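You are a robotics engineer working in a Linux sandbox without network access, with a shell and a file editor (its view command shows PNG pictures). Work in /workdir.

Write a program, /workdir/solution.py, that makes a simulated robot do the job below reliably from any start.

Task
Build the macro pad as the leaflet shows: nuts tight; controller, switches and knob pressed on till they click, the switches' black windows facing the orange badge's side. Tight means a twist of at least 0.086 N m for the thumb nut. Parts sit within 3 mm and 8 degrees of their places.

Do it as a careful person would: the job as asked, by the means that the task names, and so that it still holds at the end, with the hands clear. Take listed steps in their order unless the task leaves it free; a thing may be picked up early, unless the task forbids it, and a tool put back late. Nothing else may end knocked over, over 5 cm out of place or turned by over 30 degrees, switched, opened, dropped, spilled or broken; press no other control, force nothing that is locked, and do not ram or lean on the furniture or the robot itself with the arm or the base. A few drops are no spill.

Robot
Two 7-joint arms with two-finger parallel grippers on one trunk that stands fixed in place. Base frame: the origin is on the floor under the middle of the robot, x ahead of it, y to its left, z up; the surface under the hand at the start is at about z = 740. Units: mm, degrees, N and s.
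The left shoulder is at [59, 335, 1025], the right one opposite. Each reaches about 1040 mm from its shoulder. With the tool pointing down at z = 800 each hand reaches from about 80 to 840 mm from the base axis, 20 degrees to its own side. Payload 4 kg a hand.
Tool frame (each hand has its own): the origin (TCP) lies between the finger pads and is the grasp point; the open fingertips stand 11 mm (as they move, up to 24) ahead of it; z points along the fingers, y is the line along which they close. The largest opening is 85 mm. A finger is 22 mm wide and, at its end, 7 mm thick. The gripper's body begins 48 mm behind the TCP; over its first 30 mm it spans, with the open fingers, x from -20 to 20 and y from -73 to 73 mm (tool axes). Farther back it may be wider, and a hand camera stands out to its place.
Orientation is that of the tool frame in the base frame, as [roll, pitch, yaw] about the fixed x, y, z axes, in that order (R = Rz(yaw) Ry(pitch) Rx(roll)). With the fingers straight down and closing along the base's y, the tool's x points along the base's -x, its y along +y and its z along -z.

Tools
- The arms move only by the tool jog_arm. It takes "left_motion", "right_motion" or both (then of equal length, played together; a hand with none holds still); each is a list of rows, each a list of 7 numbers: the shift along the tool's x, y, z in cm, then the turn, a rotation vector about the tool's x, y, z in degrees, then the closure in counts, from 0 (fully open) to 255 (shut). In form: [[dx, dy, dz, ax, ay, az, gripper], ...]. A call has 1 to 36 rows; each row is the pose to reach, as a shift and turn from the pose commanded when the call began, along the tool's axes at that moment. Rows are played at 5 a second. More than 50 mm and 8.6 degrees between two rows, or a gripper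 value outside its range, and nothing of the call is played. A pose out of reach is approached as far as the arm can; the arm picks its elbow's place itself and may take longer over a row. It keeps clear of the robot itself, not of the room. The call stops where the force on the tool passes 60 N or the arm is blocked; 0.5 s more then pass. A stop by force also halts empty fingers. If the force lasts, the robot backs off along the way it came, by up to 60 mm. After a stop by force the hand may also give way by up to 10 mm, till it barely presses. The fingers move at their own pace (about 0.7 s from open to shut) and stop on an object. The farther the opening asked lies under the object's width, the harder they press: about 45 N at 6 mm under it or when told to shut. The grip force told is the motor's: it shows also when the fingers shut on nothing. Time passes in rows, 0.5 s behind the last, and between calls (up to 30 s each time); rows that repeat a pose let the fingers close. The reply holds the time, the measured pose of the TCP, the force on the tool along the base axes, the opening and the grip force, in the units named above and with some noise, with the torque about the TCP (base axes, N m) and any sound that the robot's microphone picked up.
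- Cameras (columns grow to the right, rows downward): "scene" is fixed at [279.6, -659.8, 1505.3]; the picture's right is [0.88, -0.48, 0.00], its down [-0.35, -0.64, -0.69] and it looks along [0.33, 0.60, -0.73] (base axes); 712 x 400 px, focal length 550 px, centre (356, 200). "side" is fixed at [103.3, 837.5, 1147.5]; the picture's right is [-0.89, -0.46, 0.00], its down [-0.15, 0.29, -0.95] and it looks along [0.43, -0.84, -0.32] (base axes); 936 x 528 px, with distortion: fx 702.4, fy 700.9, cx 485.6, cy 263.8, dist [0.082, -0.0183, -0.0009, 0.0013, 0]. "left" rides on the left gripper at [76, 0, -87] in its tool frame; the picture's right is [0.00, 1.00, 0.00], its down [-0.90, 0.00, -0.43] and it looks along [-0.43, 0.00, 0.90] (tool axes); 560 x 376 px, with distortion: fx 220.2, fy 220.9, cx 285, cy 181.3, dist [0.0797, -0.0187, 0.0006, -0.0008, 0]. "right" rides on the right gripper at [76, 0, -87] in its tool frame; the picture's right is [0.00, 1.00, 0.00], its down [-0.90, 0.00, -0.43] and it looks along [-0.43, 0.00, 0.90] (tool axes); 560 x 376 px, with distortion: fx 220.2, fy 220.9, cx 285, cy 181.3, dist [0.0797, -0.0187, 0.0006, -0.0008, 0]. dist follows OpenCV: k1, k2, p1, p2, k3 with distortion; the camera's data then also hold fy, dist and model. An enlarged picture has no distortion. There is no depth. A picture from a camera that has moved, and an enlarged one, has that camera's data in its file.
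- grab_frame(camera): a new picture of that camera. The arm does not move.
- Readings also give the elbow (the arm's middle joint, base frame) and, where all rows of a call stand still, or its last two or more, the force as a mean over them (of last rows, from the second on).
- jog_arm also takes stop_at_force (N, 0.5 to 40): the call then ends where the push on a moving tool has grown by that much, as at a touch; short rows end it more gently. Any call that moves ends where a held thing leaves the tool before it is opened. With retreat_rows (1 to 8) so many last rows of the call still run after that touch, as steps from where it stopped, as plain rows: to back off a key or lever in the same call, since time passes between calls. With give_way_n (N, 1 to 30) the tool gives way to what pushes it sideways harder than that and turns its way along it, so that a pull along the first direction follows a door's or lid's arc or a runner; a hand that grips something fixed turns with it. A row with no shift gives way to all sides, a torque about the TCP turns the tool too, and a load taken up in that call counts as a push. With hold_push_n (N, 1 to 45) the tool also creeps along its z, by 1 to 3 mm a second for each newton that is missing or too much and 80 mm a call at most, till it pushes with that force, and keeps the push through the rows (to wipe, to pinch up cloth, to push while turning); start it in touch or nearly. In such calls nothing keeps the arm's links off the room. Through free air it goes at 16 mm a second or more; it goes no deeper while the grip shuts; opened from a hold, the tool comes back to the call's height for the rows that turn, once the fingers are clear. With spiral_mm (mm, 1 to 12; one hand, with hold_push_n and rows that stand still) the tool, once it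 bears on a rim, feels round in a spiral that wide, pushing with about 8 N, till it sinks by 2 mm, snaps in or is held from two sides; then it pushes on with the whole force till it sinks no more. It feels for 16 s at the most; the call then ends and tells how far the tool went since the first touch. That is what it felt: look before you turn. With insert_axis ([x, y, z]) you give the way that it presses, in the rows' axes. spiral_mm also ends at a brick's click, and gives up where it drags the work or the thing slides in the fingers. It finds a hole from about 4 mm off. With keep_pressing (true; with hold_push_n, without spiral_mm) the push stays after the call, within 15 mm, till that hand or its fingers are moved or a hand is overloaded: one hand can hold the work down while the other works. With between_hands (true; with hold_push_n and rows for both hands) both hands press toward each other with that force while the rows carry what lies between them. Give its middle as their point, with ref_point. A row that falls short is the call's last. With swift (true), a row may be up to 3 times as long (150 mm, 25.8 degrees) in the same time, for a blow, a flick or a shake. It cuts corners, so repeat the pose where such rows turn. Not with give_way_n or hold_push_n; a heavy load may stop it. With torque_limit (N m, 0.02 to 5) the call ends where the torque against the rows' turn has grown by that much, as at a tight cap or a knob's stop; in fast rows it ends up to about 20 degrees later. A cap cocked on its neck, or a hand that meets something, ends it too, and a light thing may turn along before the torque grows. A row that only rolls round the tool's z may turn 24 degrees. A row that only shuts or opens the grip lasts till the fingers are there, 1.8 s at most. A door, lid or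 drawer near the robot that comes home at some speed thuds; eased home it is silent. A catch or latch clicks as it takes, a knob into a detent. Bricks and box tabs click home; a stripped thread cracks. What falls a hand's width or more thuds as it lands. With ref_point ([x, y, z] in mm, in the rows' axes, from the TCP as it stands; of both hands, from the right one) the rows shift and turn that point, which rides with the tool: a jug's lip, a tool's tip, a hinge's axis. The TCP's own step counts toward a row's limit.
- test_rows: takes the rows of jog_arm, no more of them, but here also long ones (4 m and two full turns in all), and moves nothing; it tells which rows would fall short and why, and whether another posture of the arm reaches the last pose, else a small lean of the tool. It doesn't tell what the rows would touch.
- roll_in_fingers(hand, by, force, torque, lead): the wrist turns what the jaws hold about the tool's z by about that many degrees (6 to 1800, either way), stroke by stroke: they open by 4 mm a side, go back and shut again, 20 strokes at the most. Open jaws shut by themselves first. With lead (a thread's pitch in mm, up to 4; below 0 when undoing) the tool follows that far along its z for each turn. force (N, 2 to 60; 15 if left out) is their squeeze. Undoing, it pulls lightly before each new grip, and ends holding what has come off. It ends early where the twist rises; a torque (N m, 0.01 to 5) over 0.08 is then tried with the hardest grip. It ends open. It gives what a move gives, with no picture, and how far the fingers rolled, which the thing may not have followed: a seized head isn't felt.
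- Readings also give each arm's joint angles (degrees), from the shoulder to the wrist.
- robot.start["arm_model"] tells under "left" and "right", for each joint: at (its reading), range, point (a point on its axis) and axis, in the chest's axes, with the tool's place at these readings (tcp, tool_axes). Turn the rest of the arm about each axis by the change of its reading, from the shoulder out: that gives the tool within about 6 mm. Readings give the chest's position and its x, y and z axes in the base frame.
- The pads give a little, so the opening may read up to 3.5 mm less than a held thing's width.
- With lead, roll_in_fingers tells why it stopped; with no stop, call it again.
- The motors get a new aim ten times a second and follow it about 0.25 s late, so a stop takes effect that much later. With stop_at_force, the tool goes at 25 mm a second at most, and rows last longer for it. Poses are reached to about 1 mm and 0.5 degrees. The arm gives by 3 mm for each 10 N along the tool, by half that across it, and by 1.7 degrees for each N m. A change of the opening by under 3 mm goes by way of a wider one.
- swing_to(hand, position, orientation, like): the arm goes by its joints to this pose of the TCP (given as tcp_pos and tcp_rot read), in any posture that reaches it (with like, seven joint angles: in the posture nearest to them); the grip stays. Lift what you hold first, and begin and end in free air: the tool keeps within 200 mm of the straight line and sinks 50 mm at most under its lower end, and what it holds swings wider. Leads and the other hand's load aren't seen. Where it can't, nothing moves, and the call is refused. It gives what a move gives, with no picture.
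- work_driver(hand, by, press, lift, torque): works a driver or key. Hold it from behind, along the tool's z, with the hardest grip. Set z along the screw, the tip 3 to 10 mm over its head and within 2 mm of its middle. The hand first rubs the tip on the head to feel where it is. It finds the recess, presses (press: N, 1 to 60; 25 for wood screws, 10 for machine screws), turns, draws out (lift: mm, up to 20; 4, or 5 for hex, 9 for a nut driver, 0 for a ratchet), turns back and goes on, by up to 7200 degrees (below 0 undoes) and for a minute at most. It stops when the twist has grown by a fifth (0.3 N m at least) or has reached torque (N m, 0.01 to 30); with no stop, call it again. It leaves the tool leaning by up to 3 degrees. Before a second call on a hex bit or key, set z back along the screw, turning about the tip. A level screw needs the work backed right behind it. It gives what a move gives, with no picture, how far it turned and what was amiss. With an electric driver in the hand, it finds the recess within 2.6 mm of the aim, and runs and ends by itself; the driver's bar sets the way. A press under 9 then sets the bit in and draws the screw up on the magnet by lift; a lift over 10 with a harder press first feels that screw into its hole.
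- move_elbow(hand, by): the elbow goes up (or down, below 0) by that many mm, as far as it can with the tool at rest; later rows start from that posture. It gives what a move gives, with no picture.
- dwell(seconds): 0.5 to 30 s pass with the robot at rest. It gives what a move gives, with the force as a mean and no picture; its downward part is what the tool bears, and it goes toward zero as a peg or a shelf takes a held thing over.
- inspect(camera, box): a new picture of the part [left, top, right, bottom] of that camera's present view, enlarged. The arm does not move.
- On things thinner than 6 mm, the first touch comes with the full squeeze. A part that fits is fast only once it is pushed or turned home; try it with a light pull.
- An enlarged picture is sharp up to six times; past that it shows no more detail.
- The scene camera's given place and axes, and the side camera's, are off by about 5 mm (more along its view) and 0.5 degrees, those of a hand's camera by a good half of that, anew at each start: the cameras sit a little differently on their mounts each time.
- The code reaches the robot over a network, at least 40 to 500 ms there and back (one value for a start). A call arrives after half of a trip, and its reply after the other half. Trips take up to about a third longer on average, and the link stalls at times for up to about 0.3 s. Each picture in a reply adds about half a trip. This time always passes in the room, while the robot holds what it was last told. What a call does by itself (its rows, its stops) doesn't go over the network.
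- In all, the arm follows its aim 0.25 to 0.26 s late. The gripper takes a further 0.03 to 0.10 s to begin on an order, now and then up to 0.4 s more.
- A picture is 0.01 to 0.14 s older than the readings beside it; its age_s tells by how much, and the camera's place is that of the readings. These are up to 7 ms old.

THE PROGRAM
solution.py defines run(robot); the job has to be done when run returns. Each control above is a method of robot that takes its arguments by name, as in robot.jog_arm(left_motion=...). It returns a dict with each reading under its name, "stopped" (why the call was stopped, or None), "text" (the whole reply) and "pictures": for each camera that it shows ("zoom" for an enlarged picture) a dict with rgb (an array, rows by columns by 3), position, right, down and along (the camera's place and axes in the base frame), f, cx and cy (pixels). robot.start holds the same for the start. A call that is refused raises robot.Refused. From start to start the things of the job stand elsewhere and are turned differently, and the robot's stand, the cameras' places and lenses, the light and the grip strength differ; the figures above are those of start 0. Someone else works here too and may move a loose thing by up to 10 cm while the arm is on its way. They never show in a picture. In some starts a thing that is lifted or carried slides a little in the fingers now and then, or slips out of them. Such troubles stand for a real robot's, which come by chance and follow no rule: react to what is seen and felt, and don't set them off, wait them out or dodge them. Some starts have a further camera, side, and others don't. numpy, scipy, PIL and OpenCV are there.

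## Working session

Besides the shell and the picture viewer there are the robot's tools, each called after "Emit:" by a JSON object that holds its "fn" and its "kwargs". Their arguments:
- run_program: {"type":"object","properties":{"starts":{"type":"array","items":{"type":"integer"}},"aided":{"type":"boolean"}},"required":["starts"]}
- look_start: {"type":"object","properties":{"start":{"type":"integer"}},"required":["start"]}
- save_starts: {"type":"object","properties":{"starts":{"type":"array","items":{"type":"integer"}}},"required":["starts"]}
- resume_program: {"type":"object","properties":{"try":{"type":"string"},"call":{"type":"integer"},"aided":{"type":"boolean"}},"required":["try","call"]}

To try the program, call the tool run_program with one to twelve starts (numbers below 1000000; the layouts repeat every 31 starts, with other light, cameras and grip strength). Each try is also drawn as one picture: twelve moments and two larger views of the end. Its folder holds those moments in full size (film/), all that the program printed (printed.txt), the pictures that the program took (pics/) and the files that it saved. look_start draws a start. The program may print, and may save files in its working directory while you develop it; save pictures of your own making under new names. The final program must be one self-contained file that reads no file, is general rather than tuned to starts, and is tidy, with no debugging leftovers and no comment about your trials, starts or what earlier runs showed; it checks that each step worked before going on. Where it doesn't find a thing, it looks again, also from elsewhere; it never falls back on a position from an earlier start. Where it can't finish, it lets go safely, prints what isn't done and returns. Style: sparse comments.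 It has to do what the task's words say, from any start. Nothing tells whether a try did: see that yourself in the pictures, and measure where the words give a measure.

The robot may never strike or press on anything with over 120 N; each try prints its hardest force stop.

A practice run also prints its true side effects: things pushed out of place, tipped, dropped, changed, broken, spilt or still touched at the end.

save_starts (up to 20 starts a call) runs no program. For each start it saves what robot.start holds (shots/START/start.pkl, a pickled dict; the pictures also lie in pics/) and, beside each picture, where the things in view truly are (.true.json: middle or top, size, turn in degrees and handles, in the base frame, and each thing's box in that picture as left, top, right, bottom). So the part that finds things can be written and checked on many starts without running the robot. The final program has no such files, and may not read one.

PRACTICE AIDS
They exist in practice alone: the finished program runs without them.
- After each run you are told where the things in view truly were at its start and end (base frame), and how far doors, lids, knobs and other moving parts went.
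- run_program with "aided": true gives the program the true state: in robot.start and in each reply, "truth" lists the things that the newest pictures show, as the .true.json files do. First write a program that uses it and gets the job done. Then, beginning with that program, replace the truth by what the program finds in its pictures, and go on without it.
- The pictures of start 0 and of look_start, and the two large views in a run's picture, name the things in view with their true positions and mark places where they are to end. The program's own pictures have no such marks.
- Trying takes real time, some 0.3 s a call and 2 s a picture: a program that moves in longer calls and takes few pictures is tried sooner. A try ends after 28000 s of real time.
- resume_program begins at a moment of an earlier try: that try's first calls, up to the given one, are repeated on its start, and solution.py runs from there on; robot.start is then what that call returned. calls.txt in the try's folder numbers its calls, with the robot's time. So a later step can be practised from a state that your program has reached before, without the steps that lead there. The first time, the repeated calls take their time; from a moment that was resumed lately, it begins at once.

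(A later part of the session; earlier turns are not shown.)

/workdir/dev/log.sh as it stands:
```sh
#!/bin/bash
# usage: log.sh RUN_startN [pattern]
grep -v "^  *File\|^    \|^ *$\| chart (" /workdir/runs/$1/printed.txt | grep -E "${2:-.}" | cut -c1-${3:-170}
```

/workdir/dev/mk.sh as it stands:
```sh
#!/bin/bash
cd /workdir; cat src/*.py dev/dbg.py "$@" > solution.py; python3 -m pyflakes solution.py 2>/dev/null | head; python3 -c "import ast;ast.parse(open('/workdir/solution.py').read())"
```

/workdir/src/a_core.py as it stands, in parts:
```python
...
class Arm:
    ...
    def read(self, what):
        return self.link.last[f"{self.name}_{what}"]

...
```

```bash
cd /workdir && cat src/e_grips.py; sed -n 180,443p src/a_core.py
```

```text
# ---------------------------------------------------------------- ways to take hold

# A final grip is one from which the part can be mounted; point is the part's own point between the fingers.
# In a grounded one the fingertips rest on the table.
Grip = namedtuple("Grip", "cost tool point width final grounded", defaults=[False])
LEANS = np.arange(-52, 39, 3)
UPWARD = np.array([tool_down(0, lean)[2] for lean in LEANS])
FINGER_ENDS = np.array([(-10.5, 0, 23.5), (10.5, 0, 23.5)])
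SPARE_OPENING = 8.5


def finger_points(opening):
    tip = tip_ahead(opening)
    return np.array([(x, s * (opening / 2 + y), tip - back) for back in (0, 6, 14) for y in (1, 4, 7.5)
                     for x in (-11, -5.5, 0, 5.5, 11) for s in (-1, 1)])


def body_points(opening):
    return np.vstack([box(19, opening / 2 + 31, (tip_ahead(opening) - 42, -55)), box(37, 37, (-85,)), box((70, 99), 15, (-85,)),
                      box((-58, -40), 30, (-85, -130)), box((60, 85), 45, (-145, -175)), drum((55, -190), (65, -300), sides=8)])


def reach_down(R, point, width, floor):
    """The tool's pose with its fingertips at the point, held back to clear the floor, and by how much."""
    lowest = point[2] - 11 * abs(R[2, 0]) - (width / 2 + 7) * abs(R[2, 1])
    back = max(floor - lowest, 0) / max(-R[2, 2], 0.2)
    return Pose(point - R[:, 2] * (tip_ahead(width) + back), R), back


def release_costs(shape, held):
    """For each of the tool's leans, how bad it is to let the held part go there: by its tilt and by its drop."""
    tilts = np.degrees(np.arccos(np.clip(UPWARD @ held.R[:, 2], -1, 1)))
    drops = (UPWARD @ held(shape.corners).T).min(1) - (UPWARD @ FINGER_ENDS.T).min(1)
    return np.interp(tilts, *shape.hold.tumble) + 3 * np.maximum(drops, 0) + 0.02 * np.abs(LEANS)


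def final_grips(shape, pose, floor):
    hold = shape.hold
    for way in range(0, 360, 15 if shape.round else 180) if pose.tilt < 42 else ():
        tool, back = reach_down(pose.R @ tool_down(hold.closing + way), pose(hold.tips), hold.width, floor + 0.5)
        if back < 0.8:
            yield Grip(0.0, tool, vec(*hold.tips), hold.width, True)


def moving_grips(shape, pose, floor):
    """Grips across a level axis, about which the part can be turned upright."""
    hold, up = shape.hold, pose.R[:, 2]
    if not shape.round:
        axes = zip(pose.R.T, hold.spans)
    elif 12 < pose.tilt < 168:
        axes = [(unit(np.cross(up, EZ)), hold.width)]
    else:
        axes = [(rz(yaw)[0], hold.width) for yaw in range(0, 180, 30)]
    for (axis, width), sign, pitch, roll in product(axes, (1, -1), (-52, -42, -30, -20, -12, 0, 12, 20, 30, 38), (0, 9, -9, 18, -18)):
        y = sign * axis
        z = unit(y * y[2] - EZ)
        R = np.c_[np.cross(y, z), y, z] @ turn([roll, -pitch, 0])
        for bite, aside in product((2.5, -1.0) if pose.tilt < 12 else (2.5,), (0, 6, -6)):
            tool, back = reach_down(R, pose(hold.waist) + R @ vec(aside, 0, bite), width, floor + 1)
            if back < bite + 2.5 and abs(R[2, 1]) < 0.55:
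                cost = 30 + 0.4 * abs(roll) + 0.04 * abs(pitch) + back - bite + 1.5 * abs(aside)
                yield Grip(cost + release_costs(shape, tool.inv() @ pose).min(), tool, vec(*hold.waist), width, False)


def rough_grips(shape, pose, floor):
    """Grips at any turn and lean, to get a part out of a tight place."""
    corners, middle = pose(shape.corners), pose(shape.middle)
    for yaw, pitch, roll in product(range(0, 360, 15), (0, 15, -15, 28, -28, 38, -42), (0, 12, -12, 24, -24)):
        R = tool_down(yaw) @ turn([roll, -pitch, 0])
        low, high = np.sort(corners @ R[:, 1])[[0, -1]]
        for aside in (0, 6, -6):
            tool, back = reach_down(R, middle + R @ vec(aside, (low + high) / 2 - middle @ R[:, 1], 4), high - low, floor + 1)
            if back < 7.5:
                cost = 60 + 2 * (high - low) + abs(aside) + 0.2 * abs(pitch) + 0.6 * abs(roll) + 2 * back
                yield Grip(cost, tool, shape.middle, high - low, False)


def sheet_grips(sheet, pose, floor):
    """The fingertips are rounded: they hold an edge only if it comes well up their pads."""
    for (tips, closing, width, top), way, pitch, roll in product(sheet.handles, (0, 180), (0, 6, -6, 12, -12, 18, -18, 25, -25), (0, 4, -4, 8, -8)):
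        R = pose.R @ tool_down(closing + way) @ turn([roll, pitch, 0])
        deeper = width / 2 * abs(math.sin(math.radians(roll)))
        tool, back = reach_down(R, pose(tips) + R[:, 2] * deeper, width, floor)
        bite = top - tips[2] - back
        if bite + 11 * abs(math.tan(math.radians(pitch))) > 3:
            cost = abs(tips[0]) * (0.012 * sheet.thick + 0.06) + 0.25 * abs(pitch) + 1.5 * abs(roll) + 8 * max(3.4 - bite, 0)
            yield Grip(cost + 30, tool, tips, width, False, back > 0)
            if sheet is not BASE and not closing and not roll and abs(pitch) < 7 and abs(tips[0]) < 50:
                yield Grip(cost, tool, tips, width, True, back > 0)
    for way, x in product((0, 180), (0, 9, -9)) if sheet.thick < 4 and pose.p[2] < floor + 5 else ():
        R, point = pose.R @ tool_down(way, LEANS[0]), vec(x, 0, 0)
        tool = Pose(pose(point).clip((-np.inf, -np.inf, floor)) - R @ vec(-11, 0, tip_ahead(2 * HALF_WIDTH)), R)
        yield from (Grip(cost + abs(x), tool, point, 2 * HALF_WIDTH, final, True) for cost, final in ((12, True), (42, False)))


def squeezed(held, point, is_round):
    """A part's pose in the tool once the fingers have centred it and turned it flat to their pads."""
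    if is_round:
        axis = unit(EY - held.R[:, 2] * held.R[1, 2])
    else:
        k = np.abs(held.R[1]).argmax()
        axis = held.R[:, k] * np.sign(held.R[1, k])
    R = swing(axis, EY) @ held.R
    return Pose(held(point) * vec(1, 0, 1) - R @ point, R)

    def sample(self, points, image=None):
        """The picture at a grid of points, and how far inside the picture each lies."""
        uv = self.project(points).astype(np.float32)
        image = self.rgb if image is None else image
        return cv2.remap(image, uv[..., 0], uv[..., 1], cv2.INTER_LINEAR, borderMode=cv2.BORDER_REPLICATE), self.margin(uv)


def level_grid(centre, z, step, rows, cols=None):
    x = (np.arange(rows) - (rows - 1) / 2) * step + centre[0]
    y = (np.arange(cols or rows) - ((cols or rows) - 1) / 2) * step + centre[1]
    X, Y = np.meshgrid(x, y, indexing="ij")
    return np.stack([X, Y, np.full_like(X, z)], -1)


def blur(image, sigma):
    return cv2.GaussianBlur(image, (0, 0), sigma)


def disc(radius):
    return cv2.getStructuringElement(cv2.MORPH_ELLIPSE, (2 * radius + 1, 2 * radius + 1))


def grow(mask, radius):
    return cv2.dilate(mask.astype(np.uint8), disc(radius)) > 0


def shrink(mask, radius):
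    return cv2.erode(mask.astype(np.uint8), disc(radius)) > 0


# ---------------------------------------------------------------- arms

class Link:
    """The connection to the robot, with its newest readings and the count of parts heard to click home."""

    def __init__(self, robot):
        self.robot = robot
        self.last = robot.start
        self.clicks = 0

    def do(self, control, **args):
        try:
            reply = getattr(self.robot, control)(**args)
        except self.robot.Refused as refusal:
            raise Setback(f"{control} was refused: {refusal}") from None
        if "left_tcp_pos" in reply:
            self.last = reply
        heard = " ".join(line for line in reply["text"].splitlines() if line.startswith("heard"))
        self.clicks += heard.count("snap") - heard.count("pop")
        return reply


class Arm:
    def __init__(self, link, name):
        self.link, self.name = link, name
        self.side = 1 if name == "left" else -1
        start = link.robot.start
        self.shoulder = vec(*start["chest position"]) + vec(59, 335 * self.side, 0)
        self.lens = start["pictures"][name]
        self.mount, self.white = np.zeros(6), np.ones(3)
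        self.grip = self.opening
        self.aim, self.doubt = self.pose, 0.1
        self.load = self.held = None

    def read(self, what):
        return self.link.last[f"{self.name}_{what}"]

    @property
    def pose(self):
        return Pose(self.read("tcp_pos"), Rotation.from_euler("xyz", self.read("tcp_rot"), degrees=True).as_matrix())

    @property
    def opening(self):
        return float(self.read("opening"))

    @property
    def force(self):
        return vec(*self.link.last.get(f"{self.name}_mean force", self.read("ft_force")))

    def limbs(self, pose):
        """The directions of the upper arm and of the forearm in the tool's axes, with the elbow up."""
        to_wrist = pose.p - pose.R[:, 2] * WRIST - self.shoulder
        d = norm(to_wrist)
        along = to_wrist / d
        near = (UPPER_ARM ** 2 - FOREARM ** 2 + d * d) / (2 * d)
        elbow = along * near + unit(EZ - along * along[2]) * math.sqrt(max(UPPER_ARM ** 2 - near ** 2, 0))
        return unit([elbow, to_wrist - elbow]) @ pose.R

    def twist(self, pose):
        """How far the wrist is wound at this pose."""
        middle = 175 - self.read("joint angles")[6] if pose is self.aim else 158
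        return middle + wrap(self.side * bearing(-self.limbs(pose)[1]) - middle)

    def reaches(self, pose, spare=0.0):
        wrist = pose.p - pose.R[:, 2] * WRIST
        if not 260 < norm(wrist - self.shoulder) < REACH - spare or wrist[0] < 215 or self.side * wrist[1] < -285:
            return False
        slack, (upper, fore) = 0.4 * lean_of(pose), self.limbs(pose)
        inward = unit(fore * (upper @ fore) - upper)[2]
        return slack - 3 <= self.twist(pose) <= 315 - slack and 24 < angle(fore, EZ) < 110 and inward > 0.2

    def path(self, a, b, step=45.0, spin=8.0):
        """Poses from a to b that turn the way the wrist's travel allows."""
        (yaw_a, lean_a), (yaw_b, lean_b) = split_tool(a.R), split_tool(b.R)

        def between(by, n):
            return [Pose(a.p + (b.p - a.p) * t, turn(lean_a + (lean_b - lean_a) * t) @ rz(yaw_a + by * t) @ TOOL_DOWN)
                    for t in np.arange(1, n + 1) / n]

        by, leaning = wrap(yaw_b - yaw_a), norm(lean_b - lean_a)
        if abs(by) > 20 or norm(b.p - a.p) > 80:
            twists = [self.twist(q) for q in [a] + between(by, 8)]
            by += self.side * 360 * round((twists[-1] - twists[0] - wrap(np.diff(twists)).sum()) / 360)
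        return between(by, max(1, math.ceil(norm(b.p - a.p) / step), math.ceil(math.hypot(abs(by) + leaning / 2, leaning) / spin)))

    def rows(self, poses, grips):
        back = self.aim.inv()
        return [[*map(float, (back @ q).p / 10), *map(float, rotvec((back @ q).R)), float(np.clip(255 - 3 * g, 0, 255))]
                for q, g in zip(poses, grips)]

    def play(self, poses, grip=None, **options):
        """Plays poses in as many calls as needed and returns the last reply."""
        grips = list(np.broadcast_to(self.grip if grip is None else grip, len(poses)))
        while True:
            n = 1
            while n < min(36, len(poses)) and norm(rotvec(self.aim.R.T @ poses[n].R)) < 165:
                n += 1
            reply = self.link.do("jog_arm", **{f"{self.name}_motion": self.rows(poses[:n], grips[:n])}, **options)
            self.grip = float(grips[n - 1])
            reply["short"] = "short by" in reply["text"] or "out of reach" in reply["text"]
            reply["twisted"] = "the torque grew" in reply["text"]
            if reply["stopped"] or reply["short"]:
                self.resync(poses[:n] if "on the row's line" in reply["text"] else None)
                if self.load and "left the tool" in reply["text"]:
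                    raise Setback(f"the {self.load.name} slipped out of the fingers")
                return reply
            self.aim = poses[n - 1]
            poses, grips = poses[n:], grips[n:]
            if not poses:
                return reply

    def resync(self, line=None):
        now = self.pose
        if line is not None and norm(line[-1].p - self.aim.p) > 0.1 and norm(rotvec(line[-1].R.T @ self.aim.R)) < 0.5:
            along = unit(line[-1].p - self.aim.p)
            self.aim = self.aim.moved(along * np.dot(now.p - self.aim.p, along))
            self.doubt += 0.05
        else:
            self.aim, self.doubt = now, 0.5

    def learn(self, distance):
        """In free air the tool scatters round its aim, the more after a long move; this shows where the aim is."""
        now = self.pose
        self.doubt += 0.004 + (distance / 1200) ** 2
        gain = self.doubt / (self.doubt + 0.45 + min(distance / 40, 3))
        self.doubt *= 1 - gain
        self.aim = Pose(self.aim.p + gain * (now.p - self.aim.p), turn(max(gain, 0.06) * rotvec(now.R @ self.aim.R.T)) @ self.aim.R)

    def move(self, *goals, grip=None, rest=0, step=45.0):
        poses, begin = [], self.aim.p
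        for goal in goals:
            poses += self.path(poses[-1] if poses else self.aim, goal, step)
        reply = self.play(poses + poses[-1:] * rest, grip)
        if reply["stopped"] or (reply["short"] and norm(self.pose.p - goals[-1].p) > 6):
            raise Setback(f"the {self.name} hand did not get there: {reply['stopped'] or 'out of reach'}")
        self.learn(norm(self.aim.p - begin))

    def settle(self, goal, within=0.4, tries=4, free=EZ):
        """Nudges the tool until it stands close to the goal, except along the free direction."""
        for _ in range(tries):
            off = goal.p - self.pose.p
            off -= free * (off @ free)
            if norm(off) <= within:
                return
            self.play([Pose(self.aim.p + 0.7 * off, goal.R)] * 2)

    def feel(self, goal, force, step=3.0):
        """Moves straight toward the goal and tells whether it met something on the way."""
        return bool(self.play(self.path(self.aim, goal, step), stop_at_force=force)["stopped"])

    def set_grip(self, opening, rows=2):
        self.play([self.aim] * rows, opening)

    def holds(self):
        return self.opening > self.grip + 2.5

    def tangled(self):
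        joints = self.read("joint angles")
        return min(joints[1], joints[5]) < -5 or max(abs(joints[0]), abs(joints[2]), abs(joints[4])) > 120

    def swing_to(self, pose):
        """Goes there by the joints, ending in their usual posture."""
        turned = Rotation.from_matrix(pose.R).as_euler("xyz", degrees=True)
        self.link.do("swing_to", hand=self.name, position=pose.p.tolist(), orientation=turned.tolist(), like=EASY_POSTURE)
        self.resync()

    def look(self, point=None, zoom=1.0):
        if zoom <= 1:
            return View(self.link.do("grab_frame", camera=self.name)["pictures"][self.name], self)
        whole = View(self.lens, self)
        half = whole.size / 2 / zoom
        uv = np.clip(whole.c * vec(1, 0) if point is None else whole.project(point), half, whole.size - half)
        box = [int(round(x)) for x in (*(uv - half), *(uv + half))]
        return View(self.link.do("inspect", camera=self.name, box=box)["pictures"]["zoom"], self)


# ---------------------------------------------------------------- calibration on the table's grain

def grain(view, grid):
    grey, inside = view.sample(grid, view.rgb.astype(np.float32).mean(2))
    fine = blur(grey, 1.3) / (blur(grey, 7) + 1) - 1
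    fine -= blur(fine, 7)
    busy = grow((np.abs(fine) > 0.035) | (inside < 3), 6)
    return np.where(busy, 0, fine).astype(np.float32), busy


def grain_matches(a, b, grid, reach, half=22):
    """Pixel pairs that show the same spots of the table in two pictures."""
    (fine_a, busy_a), (fine_b, busy_b) = a[1], b[1]
    pairs, pad, step = [], half + reach, grid[1, 0, 0] - grid[0, 0, 0]
    for i in range(pad, grid.shape[0] - pad, 2 * half):
        for j in range(pad, grid.shape[1] - pad, 2 * half):
            patch = np.s_[i - half:i + half + 1, j - half:j + half + 1]
            if busy_a[patch].mean() > 0.1 or busy_b[patch].mean() > 0.1:
                continue
            score = cv2.matchTemplate(fine_b[i - pad:i + pad + 1, j - pad:j + pad + 1], fine_a[patch], cv2.TM_CCOEFF_NORMED)
            r, c = np.unravel_index(score.argmax(), score.shape)
            if score[r, c] < 0.55 or not (0 < r < 2 * reach and 0 < c < 2 * reach):
                continue
            dr, dc = (0.5 * (s[0] - s[2]) / (s[0] - 2 * s[1] + s[2]) for s in (score[r - 1:r + 2, c], score[r, c - 1:c + 2]))
            shift = vec(r + dr - reach, c + dc - reach, 0) * step
            pairs.append([a[0].project(grid[i, j]), b[0].project(grid[i, j] + shift)])
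    return np.array(pairs).reshape(-1, 2, 2)


def solve_mount(views, spot, table):
    """The hand camera's error of place and direction, or None where the pictures don't tell it."""
    grid = level_grid(spot, table, 0.4, 480)
    x = np.zeros(6 + 6 * len(views))
    spread = np.r_[[3.0] * 3, [0.4] * 3, np.tile([0.13] * 3 + [0.04] * 3, len(views))]

    def place(x):
        for k, view in enumerate(views):
            view.mount(x[:6], x[6 + 6 * k:12 + 6 * k])

    for reach in (34, 6):
        place(x)
        flat = [(view, grain(view, grid)) for view in views]
        links = [(a, b, grain_matches(flat[a], flat[b], grid, reach))
                 for a in range(len(views)) for b in range(a + 1, min(a + 4, len(views)))]
        links = [link for link in links if len(link[2]) >= 4]
        if len({k for link in links for k in link[:2]}) < len(views) - 1:
            return None

        def gaps(x):
            place(x)
            return np.concatenate([(views[a].on_level(uv[:, 0], table) - views[b].on_level(uv[:, 1], table))[:, :2].ravel()
                                   for a, b, uv in links])

        for scale in (1.5, 0.15) if reach > 10 else (0.12,):
            x = least_squares(lambda x: np.r_[np.arcsinh(gaps(x) / scale) * scale / 0.12, x / spread], x, x_scale=spread, max_nfev=15).x
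    good = np.median(np.abs(gaps(x))) < 0.15
    return x[:6] if good else None
```

```bash
cd /workdir && cat dev/dbg.py; cat dev/f.sh dev/lg.sh dev/go.sh; ls runs | tail -8; grep -n "TROUBLE" runs/030_start*/printed.txt | cut -c1-200
```

```text
import pickle, time, os
np.set_printoptions(precision=2, suppress=True, linewidth=170)
_n=[0]
def save_view(v,tag=''):
    d={k:x for k,x in v.__dict__.items() if k not in('cache','tool','rgb')}
    d['png']=cv2.imencode('.png',v.rgb)[1]
    if v.tool is not None: d['tool']=(v.tool.p,v.tool.R)
    d['tag']=tag; d['n']=_n[0]; _n[0]+=1; v.n=d['n']
    with open('views.pkl','ab') as f: pickle.dump(d,f)
    return v
def load_views(path):
    out=[]
    with open(path,'rb') as f:
        while True:
            try: d=pickle.load(f)
            except EOFError: return out
            v=View.__new__(View); v.__dict__.update(d); v.rgb=cv2.imdecode(d['png'],1); v.cache={}
            v.tool=Pose(*d['tool']) if 'tool' in d else None
            out.append(v)
def extra(r):
    return ' | '.join(l for l in r['text'].split('\n') if not l.startswith(('time:','left_','right_','chest','left joints','right joints')))
def show(a,tag=''):
    r=a.link.last; h=a.name
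    print(tag,'t',r['time'],'p',r[h+'_tcp_pos'],'r',r[h+'_tcp_rot'],'F',a.force,'T',r[h+'_ft_torque'],'o',r[h+'_opening'],'g',r[h+'_grip_force'],extra(r)[:400])
Pose.__repr__=lambda s:f"<{s.p} tilt {s.tilt:.1f} yaw {s.yaw:.1f}>"

_calls=[0]; _link=[None]
def note(*a):
    t=_link[0].last['time'] if _link[0] else 0
    print(f'[{_calls[0]} {t:.0f}s]',*[round(x,2) if isinstance(x,float) else x for x in a],flush=True)
_do=Link.do
def _do2(self,control,**a):
    _link[0]=self
    _calls[0]+=1
    if self.last['time']>_LIMIT[0]: _LIMIT[0]=1e9; raise Stop()
    r=_do(self,control,**a)
    if 'left the tool' in r['text']: note('   SLIP',extra(r)[:80],[self.last[h+'_tcp_pos'] for h in('left','right')])
    if 'short by' in r['text'] or 'out of reach' in r['text']: note('   SHORT',extra(r)[:300])
    elif r.get('sound') or r.get('sounds') or 'sound' in r['text'] or 'heard' in r['text']: note('   SOUND',extra(r)[:200])
    return r
Link.do=_do2
_look=Arm.look
def _look2(self,*a,**k):
    v=_look(self,*a,**k); save_view(v,sys._getframe(1).f_code.co_name+'<'+sys._getframe(2).f_code.co_name); return v
import sys
Arm.look=_look2

def revive(robot,start):
    d=pickle.load(open(f'/workdir/shots/{start%31}/start.pkl','rb'))
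    robot.start={**d,**robot.start,'pictures':d['pictures']}

import traceback
def trouble_text(t):
    return str(t) if isinstance(t,Setback) else traceback.format_exc()
_STOP=[99]
def _named():
    return {**{s.name:s for s in SHAPES+PLATES+[BASE]},**{'slot:'+s.name:s for s in SLOTS}}
def _plain(o):
    if isinstance(o,Slot): return ('@','slot:'+o.name)
    if isinstance(o,(Shape,Sheet)): return ('@',o.name)
    if isinstance(o,Arm): return ('@',o.name)
    if isinstance(o,View):
        d={k:v for k,v in o.__dict__.items() if k not in('cache','rgb')}; d['cache']={}
        return ('view',_plain(d),cv2.imencode('.png',o.rgb)[1])
    if isinstance(o,dict): return ('dict',[(_plain(k),_plain(v)) for k,v in o.items()])
    if isinstance(o,(list,set,tuple)): return (type(o).__name__,[_plain(v) for v in o])
    if isinstance(o,(Pose,Chart,Sighting)): return ('obj',type(o).__name__,_plain({k:v for k,v in o.__dict__.items() if k not in('grid',)}))
    if isinstance(o,np.ndarray) and o.size>1e4: return ('big',o.astype(np.float16))
    return o
def _back(o,names):
    if not isinstance(o,tuple): return o
    if o[0]=='@': return names[o[1]]
    if o[0]=='big': return o[1].astype(np.float32)
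    if o[0]=='dict': return {_back(k,names):_back(v,names) for k,v in o[1]}
    if o[0]=='view':
        v=View.__new__(View); v.__dict__.update(_back(o[1],names)); v.rgb=cv2.imdecode(o[2],1); return v
    if o[0]=='obj':
        c=globals()[o[1]]; v=c.__new__(c); v.__dict__.update(_back(o[2],names))
        if c is Chart: v.grid=level_grid((600,0),v.table+8,v.STEP,401,621)
        return v
    return {'list':list,'set':set,'tuple':tuple}[o[0]](_back(v,names) for v in o[1])
class Stop(BaseException): pass
_chart=[None,None]
def checkpoint(job,k):
    d={a:b for a,b in job.__dict__.items() if a not in('link','arms','chart')}
    arms=[{a:b for a,b in arm.__dict__.items() if a not in('link',)} for arm in job.arms]
    for a in arms: a['lens']={**a['lens'],'rgb':np.zeros((376,560,3),np.uint8)[:,:,:1]}
    if job.chart is not None and job.chart is not _chart[0]:
        _chart[:]=job.chart,f'chart_{k}.pkl'; pickle.dump(_plain(job.chart),open(_chart[1],'wb'))
    lens=[a.pop('lens') for a in arms]
    pickle.dump((_plain(d),_plain(arms),[{**l,'rgb':None} for l in lens],_chart[1],_plain(job.chart.sightings) if job.chart else None,_calls[0],_n[0]),open(f'state_{k}.pkl','wb'))
    if k>=_STOP[0]: raise Stop()
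    return f'call {_calls[0]}'
def restore(robot,run,k):
    d,arms,lens,chart,sightings,calls,n=pickle.load(open(f'/workdir/runs/{run}/state_{k}.pkl','rb'))
    robot.start={**robot.start,'pictures':{h:{**l,'rgb':np.zeros((376,560,3),np.uint8)} for h,l in zip(('left','right'),lens)}}
    if 'left_tcp_pos' not in robot.start: robot.start={**robot.start,**robot.dwell(seconds=0.5),'pictures':robot.start['pictures']}; calls+=1
    robot.start.setdefault('chest position',[0,0,1024.8])
    job=Builder(robot); names={**_named(),**{a.name:a for a in job.arms}}
    job.__dict__.update(_back(d,names))
    for a,b in zip(job.arms,_back(arms,names)): a.__dict__.update(b)
    job.chart=_back(pickle.load(open(f'/workdir/runs/{run}/{chart}','rb')),names); job.chart.sightings=_back(sightings,names)
    _calls[0]=calls; _link[0]=job.link
    return job
_LIMIT=[2600]; _SKIP=set()
_persist=Builder.persist
def _persist2(self,name,step):
    return True if name in _SKIP else _persist(self,name,step)
Builder.persist=_persist2
def dev_run(robot,stop=99,resume=None,limit=2600,skip=(),drop=(),flip=(),after=None):
    _FLIP.update({f:2 for f in flip})
    _DROP.update({d:1 for d in drop})
    _STOP[0]=stop; _LIMIT[0]=limit; _SKIP.update(skip)
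    job=restore(robot,*resume) if resume else Builder(robot)
    try: print('LEFT',job.build(resume[1] if resume else 0))
    except Stop: pass
    if after: after(job)
    job.finish(); note('END'); print(' '*1900)

_DROP={}
_mount=Builder.mount
_rng=np.random.default_rng()
def _mount2(self,arm,slot):
    if _DROP.get(slot.name,0)>0:
        _DROP[slot.name]-=1
        R=self.mounting_turn(arm,slot,arm.held); at=slot.pose.p[0]*.7+_rng.uniform(-25,25)
        q=Pose(self.pad((at,_rng.uniform(-24,24),0)),R).at_height(self.table+_rng.uniform(66,88))
        self.travel(arm,q); arm.set_grip(arm.opening+12); note('TEST DROP',self.pad.inv()(q.p)); arm.load=None
        raise Setback('test drop')
    return _mount(self,arm,slot)
Builder.mount=_mount2
_tw=[]
_learn=Arm.learn
def _learn2(self,d):
    _learn(self,d)
    with open('twist.txt','a') as f: print(self.name,round(self.twist(self.pose),1),round(lean_of(self.pose)),round(angle(self.limbs(self.pose)[1],EZ)),*self.pose.p,*self.read('joint angles'),file=f)
Arm.learn=_learn2

_FLIP={}
_examine=Builder.examine
def _examine2(self,arm,sighting,wanted,visits):
    score,shape,pose,above=_examine(self,arm,sighting,wanted,visits)
    if shape is wanted and score>.78 and _FLIP.get(shape.name,0)>0:
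        _FLIP[shape.name]-=1; pose=variants(shape,pose)[1]; note('TEST FLIP',pose)
        pose=pose.raised(max(self.table-pose(shape.corners)[:,2].min(),0))
    return score,shape,pose,above
Builder.examine=_examine2

def tangle_test(job):
    for arm in job.arms[::-1]:
        s=arm.side
        job.travel(arm,Pose((558,364*s,900),tool_down(207*s)),40)
        q=Pose((527,347*s,890),tool_down(170*s,-39))
        arm.move(q); note('TANGLE',arm.read('joint angles'),arm.reaches(q))
        try:
            job.travel(arm,Pose((500,50*s,830),tool_down(20*s,-30)))
        except Setback as e: note('TANGLE trouble',e)
        note('TANGLE after',arm.read('joint angles'),arm.pose)
#!/bin/bash
/workdir/dev/lg.sh $1 $2 $3 "${4:-examined|grip |took|set down|TROUBLE|held|stray|SLIP|STEP|SHORT}" ${5:-190} | sed 's/((\([0-9.]*\)),/(\1/g; s/yellow switch/Y/g; s/green switch/G/g; s/thumb nut/N/g'
#!/bin/bash
# usage: lg.sh RUN from_call to_call [pattern] [width]
/workdir/dev/log.sh $1 "" 400 | sed 's/np.float64//g; s/the commanded pose.*//; s/stopped in row/ST/; s/the torque grew by the amount asked/TQ/; s/: the force on the tool changed.*//; s/approached as far as the arm can//; s/(1 is at the shoulder)//; s/  */ /g' | awk -v a=$2 -v b=$3 '/^\[/{split($1,x,"["); n=x[2]+0; if(n>=a&&n<=b) print}' | grep -E "${4:-.}" | cut -c1-${5:-150}
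#!/bin/bash
# usage: go.sh "args to dev_run"  e.g. go.sh "stop=9,limit=900,skip=['thumb nut 2']"
cd /workdir
echo "def run(robot): dev_run(robot,$1)" > /tmp/main.py; dev/mk.sh /tmp/main.py
029_start0
029_start6
029_start8
029_start9
030_start11
030_start3
030_start7
030_start9
runs/030_start11/printed.txt:80:[267 554s] TROUBLE the thumb nut 1 did not come tight
runs/030_start11/printed.txt:115:[369 814s] TROUBLE the fingers did not get the thumb nut
runs/030_start11/printed.txt:287:[814 1769s] TROUBLE no yellow switch is in sight
runs/030_start3/printed.txt:35:[114 204s] TROUBLE the circuit board slipped out of the fingers
runs/030_start3/printed.txt:40:[144 247s] TROUBLE the circuit board is not where it was seen
runs/030_start3/printed.txt:54:[191 330s] TROUBLE the circuit board slipped out of the fingers
runs/030_start3/printed.txt:200:[549 1202s] TROUBLE the green switch slipped out of the fingers
runs/030_start3/printed.txt:232:[660 1408s] TROUBLE the green switch 2 did not go into its place
runs/030_start3/printed.txt:260:[752 1566s] TROUBLE the yellow switch slipped out of the fingers
runs/030_start3/printed.txt:325:[932 1866s] TROUBLE the yellow switch slipped out of the fingers
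runs/030_start7/printed.txt:30:[97 193s] TROUBLE the fingers did not get the circuit board
runs/030_start7/printed.txt:58:[196 388s] TROUBLE the switch plate slipped out of the fingers
runs/030_start7/printed.txt:65:[231 448s] TROUBLE the fingers did not get the switch plate
runs/030_start7/printed.txt:72:[266 508s] TROUBLE the fingers did not get the switch plate
runs/030_start7/printed.txt:79:[300 564s] TROUBLE the fingers did not get the switch plate
runs/030_start7/printed.txt:86:[334 621s] TROUBLE the fingers did not get the switch plate
runs/030_start7/printed.txt:93:[368 677s] TROUBLE the fingers did not get the switch plate
runs/030_start7/printed.txt:195:[633 1344s] TROUBLE the thumb nut 4 did not go into its place
runs/030_start7/printed.txt:214:[692 1505s] TROUBLE the thumb nut 4 did not come tight
runs/030_start7/printed.txt:240:[777 1672s] TROUBLE the green switch slipped out of the fingers
runs/030_start7/printed.txt:249:[817 1748s] TROUBLE the fingers did not get the green switch
runs/030_start7/printed.txt:256:[853 1821s] TROUBLE the fingers did not get the green switch
runs/030_start7/printed.txt:264:[888 1890s] TROUBLE the green switch slipped out of the fingers
runs/030_start7/printed.txt:271:[926 1967s] TROUBLE the fingers did not get the green switch
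runs/030_start7/printed.txt:287:[993 2107s] TROUBLE the fingers did not get the green switch
runs/030_start7/printed.txt:294:[1028 2167s] TROUBLE the fingers did not get the green switch
runs/030_start7/printed.txt:307:[1080 2279s] TROUBLE the fingers did not get the green switch
runs/030_start9/printed.txt:249:[702 1472s] TROUBLE the fingers did not get the yellow switch
runs/030_start9/printed.txt:255:[738 1535s] TROUBLE the fingers did not get the yellow switch
```

```bash
cd /workdir && dev/f.sh 030_start7 737 1090 "examined|grip |took|set down|TROUBLE|held|SLIP|STEP|SHORT" 200; echo; dev/lg.sh 030_start7 574 740 . 170
```

```text
[737 1600s] STEP 14 controller call 737
[741 1606s] examined [434.86 -5.49 749.8 ] [(1.0 'controller')] <[434.47 -5.56 739.63] tilt 0.1 yaw 154.9> views 246
[741 1606s] grip left final cost 0.0 4.49 lean 0.0 at [ 0. -6.7 3.2] crowd 0.0
[746 1618s] took False -0.09 opening 17.7 force 35.7 off [-0.48 0.12 -0. ]
[749 1623s] held [-0.52 0.18 0.04] tilt 0.29 score 0.96 agree 0.78 view 248
[765 1650s] STEP 15 G 1 call 765
[769 1655s] examined [480.59 74.11 749.8 ] [(0.94 'G')] <[479.41 74.17 747.21] tilt 0.1 yaw -35.0> views 250
[769 1655s] grip left final cost 0.0 6.93 lean 0.0 at [0. 0. 3.] crowd 0.0
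[776 1671s] took False -0.63 opening 11.2 force 37.4 off [ 0.58 0.17 -0.57]
[777 1672s] SLIP ST 2 (left hand): the held thing left the tool; 
[777 1672s] TROUBLE the G slipped out of the fingers
[807 1720s] examined [351.31 51.92 767.4 ] [(0.57 'G')] <[358.5 54.22 760.92] tilt 161.5 yaw -51.7> views 267
[812 1734s] examined [ 642.7 -158.61 749.8 ] [(0.92 'G')] <[ 642.84 -158.82 752.32] tilt 0.0 yaw 6.0> views 269
[812 1734s] grip right final cost 0.0 5.31 lean 0.0 at [0. 0. 3.] crowd 0.0
[815 1745s] SLIP ST 3 (right hand): the held thing left the tool; 
[815 1745s] took False -0.0 opening 0.1 force 29.9 off [ 1.77 -0.94 -3.5 ]
[817 1748s] TROUBLE the fingers did not get the G
[848 1803s] examined [ 643.48 -165.54 749.8 ] [(0.94 'G')] <[ 643.72 -165.06 752. ] tilt 28.8 yaw 5.1> views 286
[848 1803s] grip right final cost 0.0 5.23 lean 28.85 at [0. 0. 3.] crowd 0.01
[851 1818s] took False -0.46 opening 4.1 force 34.3 off [ 1.09 0.76 -3.25]
[853 1821s] TROUBLE the fingers did not get the G
[884 1875s] examined [ 644.9 -166.52 749.8 ] [(0.95 'G')] <[ 645.11 -166.12 751.13] tilt 29.0 yaw 5.4> views 303
[884 1875s] grip right final cost 0.0 26.42 lean 29.05 at [0. 0. 3.] crowd 0.02
[887 1889s] took False -0.09 opening 10.4 force 37.5 off [ 0.39 -0.15 -1.97]
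[888 1890s] SLIP ST 2 (right hand): the held thing left the tool; 
[888 1890s] TROUBLE the G slipped out of the fingers
[919 1946s] examined [ 646.37 -173.17 749.8 ] [(0.96 'G')] <[ 646.6 -172.73 751.36] tilt 29.2 yaw 2.9> views 320
[919 1946s] grip right final cost 0.0 27.0 lean 29.17 at [0. 0. 3.] crowd 0.03
[924 1964s] took False 0.44 opening 0.0 force 29.8 off [ 1.84 -0.65 -6.02]
[926 1967s] TROUBLE the fingers did not get the G
[956 2018s] examined [351.22 52.27 767.4 ] [(0.59 'G')] <[358.5 54.64 765.39] tilt 152.2 yaw -14.6> views 337
[960 2028s] examined [462.02 49.34 749.8 ] [(0.82 'G'), (0.21 'Y')] <[465.57 54.53 745.47] tilt 118.8 yaw -35.4> views 339
[960 2028s] grip left moving cost 64.0 64.29 lean 12.0 at [0. 0. 0.4] crowd 0.0
[965 2041s] took False 0.22 opening 15.7 force 38.0 off [ 0.16 -0.15 -0.26]
[968 2051s] set down 0.29 lean 5.0 opening 15.7
[974 2058s] examined [523.73 90.4 749.8 ] [(0.88 'G'), (0.19 'Y')] <[517.79 88.98 745.87] tilt 118.4 yaw 104.5> views 341
[974 2058s] grip left moving cost 40.39 40.9 lean 38.0 at [0. 0. 0.4] crowd 0.0
[978 2071s] took False -0.73 opening 15.5 force 37.8 off [-0.11 -0.38 -0.64]
[981 2081s] set down 0.63 lean 52.0 opening 15.5
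[987 2090s] examined [518.13 88.37 749.8 ] [(0.93 'G')] <[518.43 88.86 746.81] tilt 29.3 yaw -28.6> views 343
[987 2090s] grip left final cost 0.0 2.67 lean 29.34 at [0. 0. 3.] crowd 0.0
[991 2104s] took False 0.15 opening 4.0 force 33.9 off [-1.03 2.2 -2.11]
[993 2107s] TROUBLE the fingers did not get the G
[1023 2154s] examined [519.74 92.27 749.8 ] [(0.94 'G')] <[520.11 92.72 746.8 ] tilt 30.2 yaw -29.4> views 360
[1023 2154s] grip left final cost 0.0 22.84 lean 30.16 at [0. 0. 3.] crowd 0.01
[1026 2165s] took False -0.08 opening 0.0 force 29.4 off [-0.87 0.45 -1.75]
[1028 2167s] TROUBLE the fingers did not get the G
[1058 2217s] examined [351.23 52.02 767.4 ] [(0.61 'G')] <[358.84 55.01 765.47] tilt 170.9 yaw 101.8> views 377
[1063 2233s] examined [ 647.29 -160.52 749.8 ] [(0.89 'G'), (0.21 'Y')] <[ 647.3 -160.3 751.69] tilt 110.3 yaw 0.1> views 379
[1063 2233s] grip right moving cost 40.38 42.63 lean 30.01 at [0. 0. 0.4] crowd 0.0
[1066 2246s] took False -0.29 opening 15.5 force 37.5 off [0.22 0.02 0.55]
[1069 2255s] set down 1.73 lean 52.0 opening 15.5
[1075 2264s] examined [536.41 -13.54 749.8 ] [(0.83 'G')] <[537.42 -14.64 747.43] tilt 28.3 yaw 30.2> views 381
[1075 2264s] grip right final cost 0.0 4.07 lean 28.33 at [0. 0. 3.] crowd 0.0
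[1078 2276s] SLIP stops so far: 1, the hardest at 60 N | ST 2 (right hand): the held t [[362.5, 445.7, 929.9], [529.6, -4.5, 770.7]]
[1078 2276s] took False 0.09 opening 0.0 force 28.7 off [-1.22 -0.23 0.73]
[1080 2279s] TROUBLE the fingers did not get the G

[574 1257s] nut top 0.3
[574 1257s] STEP 13 thumb nut 4 call 574
[578 1263s] examined [ 649.78 -233.56 749.8 ] [((0.94), 'thumb nut')] <[ 649.66 -233.37 744. ] tilt 0.3 yaw 4.4> views 202
[578 1263s] grip right final cost 0.0 2.37 lean 0.0 at [0. 0. 5.5] crowd 0.0
[581 1270s] took False -0.33 opening 15.6 force 37.2 off [ 0.73 0.69 -0.07]
[584 1275s] held [1.44 0.12 0.1 ] tilt 4.83 score 0.76 agree 0.96 view 204
[585 1275s] slot thumb nut 4 <[-1.56 -0.47 0. ] tilt 0.0 yaw -0.3> 0.93 view 205
[585 1275s] marks [ 0.26 -0.08 -0. ] 0.88
[588 1281s] nut at 3 True [-0.01 -0.25 8.52]
[589 1284s] nut at 8 True [-0.12 -0.34 8.52]
[592 1287s] nut at 3 True [-0.11 -0.24 8.42]
[593 1289s] nut at 8 True [-0.21 -0.24 8.42]
[596 1292s] held [0.05 0.05 0.02] tilt 5.53 score 0.79 agree 0.96 view 206
[597 1292s] slot thumb nut 4 <[0.2 0.16 0. ] tilt 0.0 yaw -0.1> 0.93 view 207
[597 1292s] marks [ 0.27 -0.07 -0. ] 0.86
[603 1302s] nut at 3 True [1. 0.64 5.71]
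[604 1304s] nut at 8 False [0.89 0.55 5.71]
[611 1314s] nut at 3 True [ 0.08 -0.57 8.61]
[612 1316s] nut at 8 True [-0.3 -0.34 8.41]
[615 1319s] held [ 0.29 -0.1 -0. ] tilt 5.41 score 0.8 agree 0.96 view 208
[616 1319s] slot thumb nut 4 <[-2.93 -0.65 0.01] tilt 0.0 yaw -0.3> 0.91 view 209
[616 1319s] marks [ 0.24 -0.05 -0. ] 0.93
[623 1330s] nut at 3 True [-1.07 0.07 8.31]
[624 1332s] nut at 8 True [-1.08 -0.03 8.21]
[631 1341s] nut at 3 True [0.16 0.35 8.31]
[632 1343s] nut at 8 False [1.15 0.25 5.61]
[633 1344s] TROUBLE the thumb nut 4 did not go into its place
[635 1349s] set down 1.73 lean 5.0 opening 15.4
[663 1393s] pad <[ 0.55 -3.99 -0.02] tilt 0.0 yaw -2.4> 0.87
[667 1400s] examined [540.62 69.11 749.8 ] [((0.95), 'thumb nut')] <[540.97 69.04 738.83] tilt 0.2 yaw -6.6> views 225
[667 1400s] grip left final cost 0.0 3.0 lean 0.0 at [0. 0. 5.5] crowd 0.0
[670 1408s] took False -0.07 opening 15.5 force 31.0 off [0.28 0.08 0.07]
[673 1413s] held [0.17 0.12 0.06] tilt 3.07 score 0.8 agree 0.96 view 227
[674 1413s] slot thumb nut 4 <[-0.1 0.22 0.01] tilt 0.0 yaw 0.0> 0.94 view 228
[674 1413s] marks [ 0.26 -0.07 0. ] 0.83
[678 1421s] nut at 3 True [-0.6 -0.16 3.89]
[680 1433s] stroke [436.5 179.2 794.3] [-1.3 0.9 0.6] 16.0 29.0 0 None
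[681 1443s] stroke [436.7 179.6 794.1] [0.3 2.8 0.1] 15.5 33.4 0 None
[682 1454s] stroke [436.3 178.5 792.8] [-1.4 -1.7 -0.9] 16.3 28.9 0 None
[683 1464s] stroke [436.9 179.2 792.8] [0.6 0. 1.1] 15.8 34.4 0 None
[684 1475s] stroke [437. 180.1 792.1] [ 0.6 3.2 -1.1] 15.9 33.9 0 None
[685 1485s] stroke [436.1 178.1 790.5] [-1.4 -2.3 -0.1] 15.9 28.4 0 None
[686 1496s] stroke [437.9 179.6 797.1] [-0.4 2.6 14.2] 6.4 0.1 0 None
[692 1505s] nut top 0.8
[692 1505s] TROUBLE the thumb nut 4 did not come tight
[718 1547s] pad <[ 2.23 -0.72 0. ] tilt 0.0 yaw -0.8> 0.83
[718 1547s] stray [82.66 15.45 27.6 ] {'thumb nut': (7.75)}
[722 1554s] examined [439.2 180.22 767.4 ] [((0.81), 'thumb nut')] <[439.64 179.7 761.15] tilt 0.2 yaw -1.4> views 244
[726 1576s] stroke [439.6 180.3 788.9] [0.1 1.1 1.8] 15.6 22.3 -76 ST 30 (left hand): TQ; 
[730 1588s] tightened 37.7 [439.6 179. 790.8] [0.8 0.6 1.6] 15.6 23 ST 13 (left hand): TQ; 
[731 1590s] twist 0.04 
[737 1600s] nut top 0.5
[737 1600s] STEP 14 controller call 737
```

```bash
cd /workdir && cat > dev/grips.py <<'E'
import re,sys,glob
for f in sorted(sum((glob.glob(f'/workdir/runs/{r}_start*/printed.txt') for r in sys.argv[1:]),[])):
    L=open(f).read().replace('np.float64','').split('\n'); out=[]
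    for i,l in enumerate(L):
        if ' grip ' in l and 'final' in l and ('at [0. 0. 3.]' in l or 'at [0.  0.  3.7]' in l or 'at [0.  0.  3' in l):
            hand=l.split(' grip ')[1][0]; lean=float(re.search(r'lean (\S+)',l)[1])
            nxt=L[i+1:i+6]; took=next((x for x in nxt if ' took ' in x),None)
            if not took: continue
            o=float(re.search(r'opening (\S+)',took)[1]); F=float(re.search(r'force (\S+)',took)[1]); off=[float(x) for x in re.search(r'off \[(.*)\]',took)[1].split()]
            res='ok'
            for x in L[i+1:i+9]:
                if 'TROUBLE' in x: res='FAIL' ; break
                if ' held ' in x:
                    m=re.search(r'held \[(.*)\] tilt (\S+)',x); res='h%.1f/%.0f'%(float(m[1].split()[2]),float(m[2])); break
            out.append(f'{hand}{lean:.0f} o{o} F{F:.0f} z{off[2]:.1f} {res}')
    print(f.split('/')[3]); 
    for k in range(0,len(out),5): print('    ',' | '.join(out[k:k+5]))
E
python3 dev/grips.py 027 028 029 030
```

```text
Traceback (most recent call last):
  File "/workdir/dev/grips.py", line 14, in <module>
    m=re.search(r'held \[(.*)\] tilt (\S+)',x); res='h%.1f/%.0f'%(float(m[1].split()[2]),float(m[2])); break
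                                                                        ~^^^
TypeError: 'NoneType' object is not subscriptable
```

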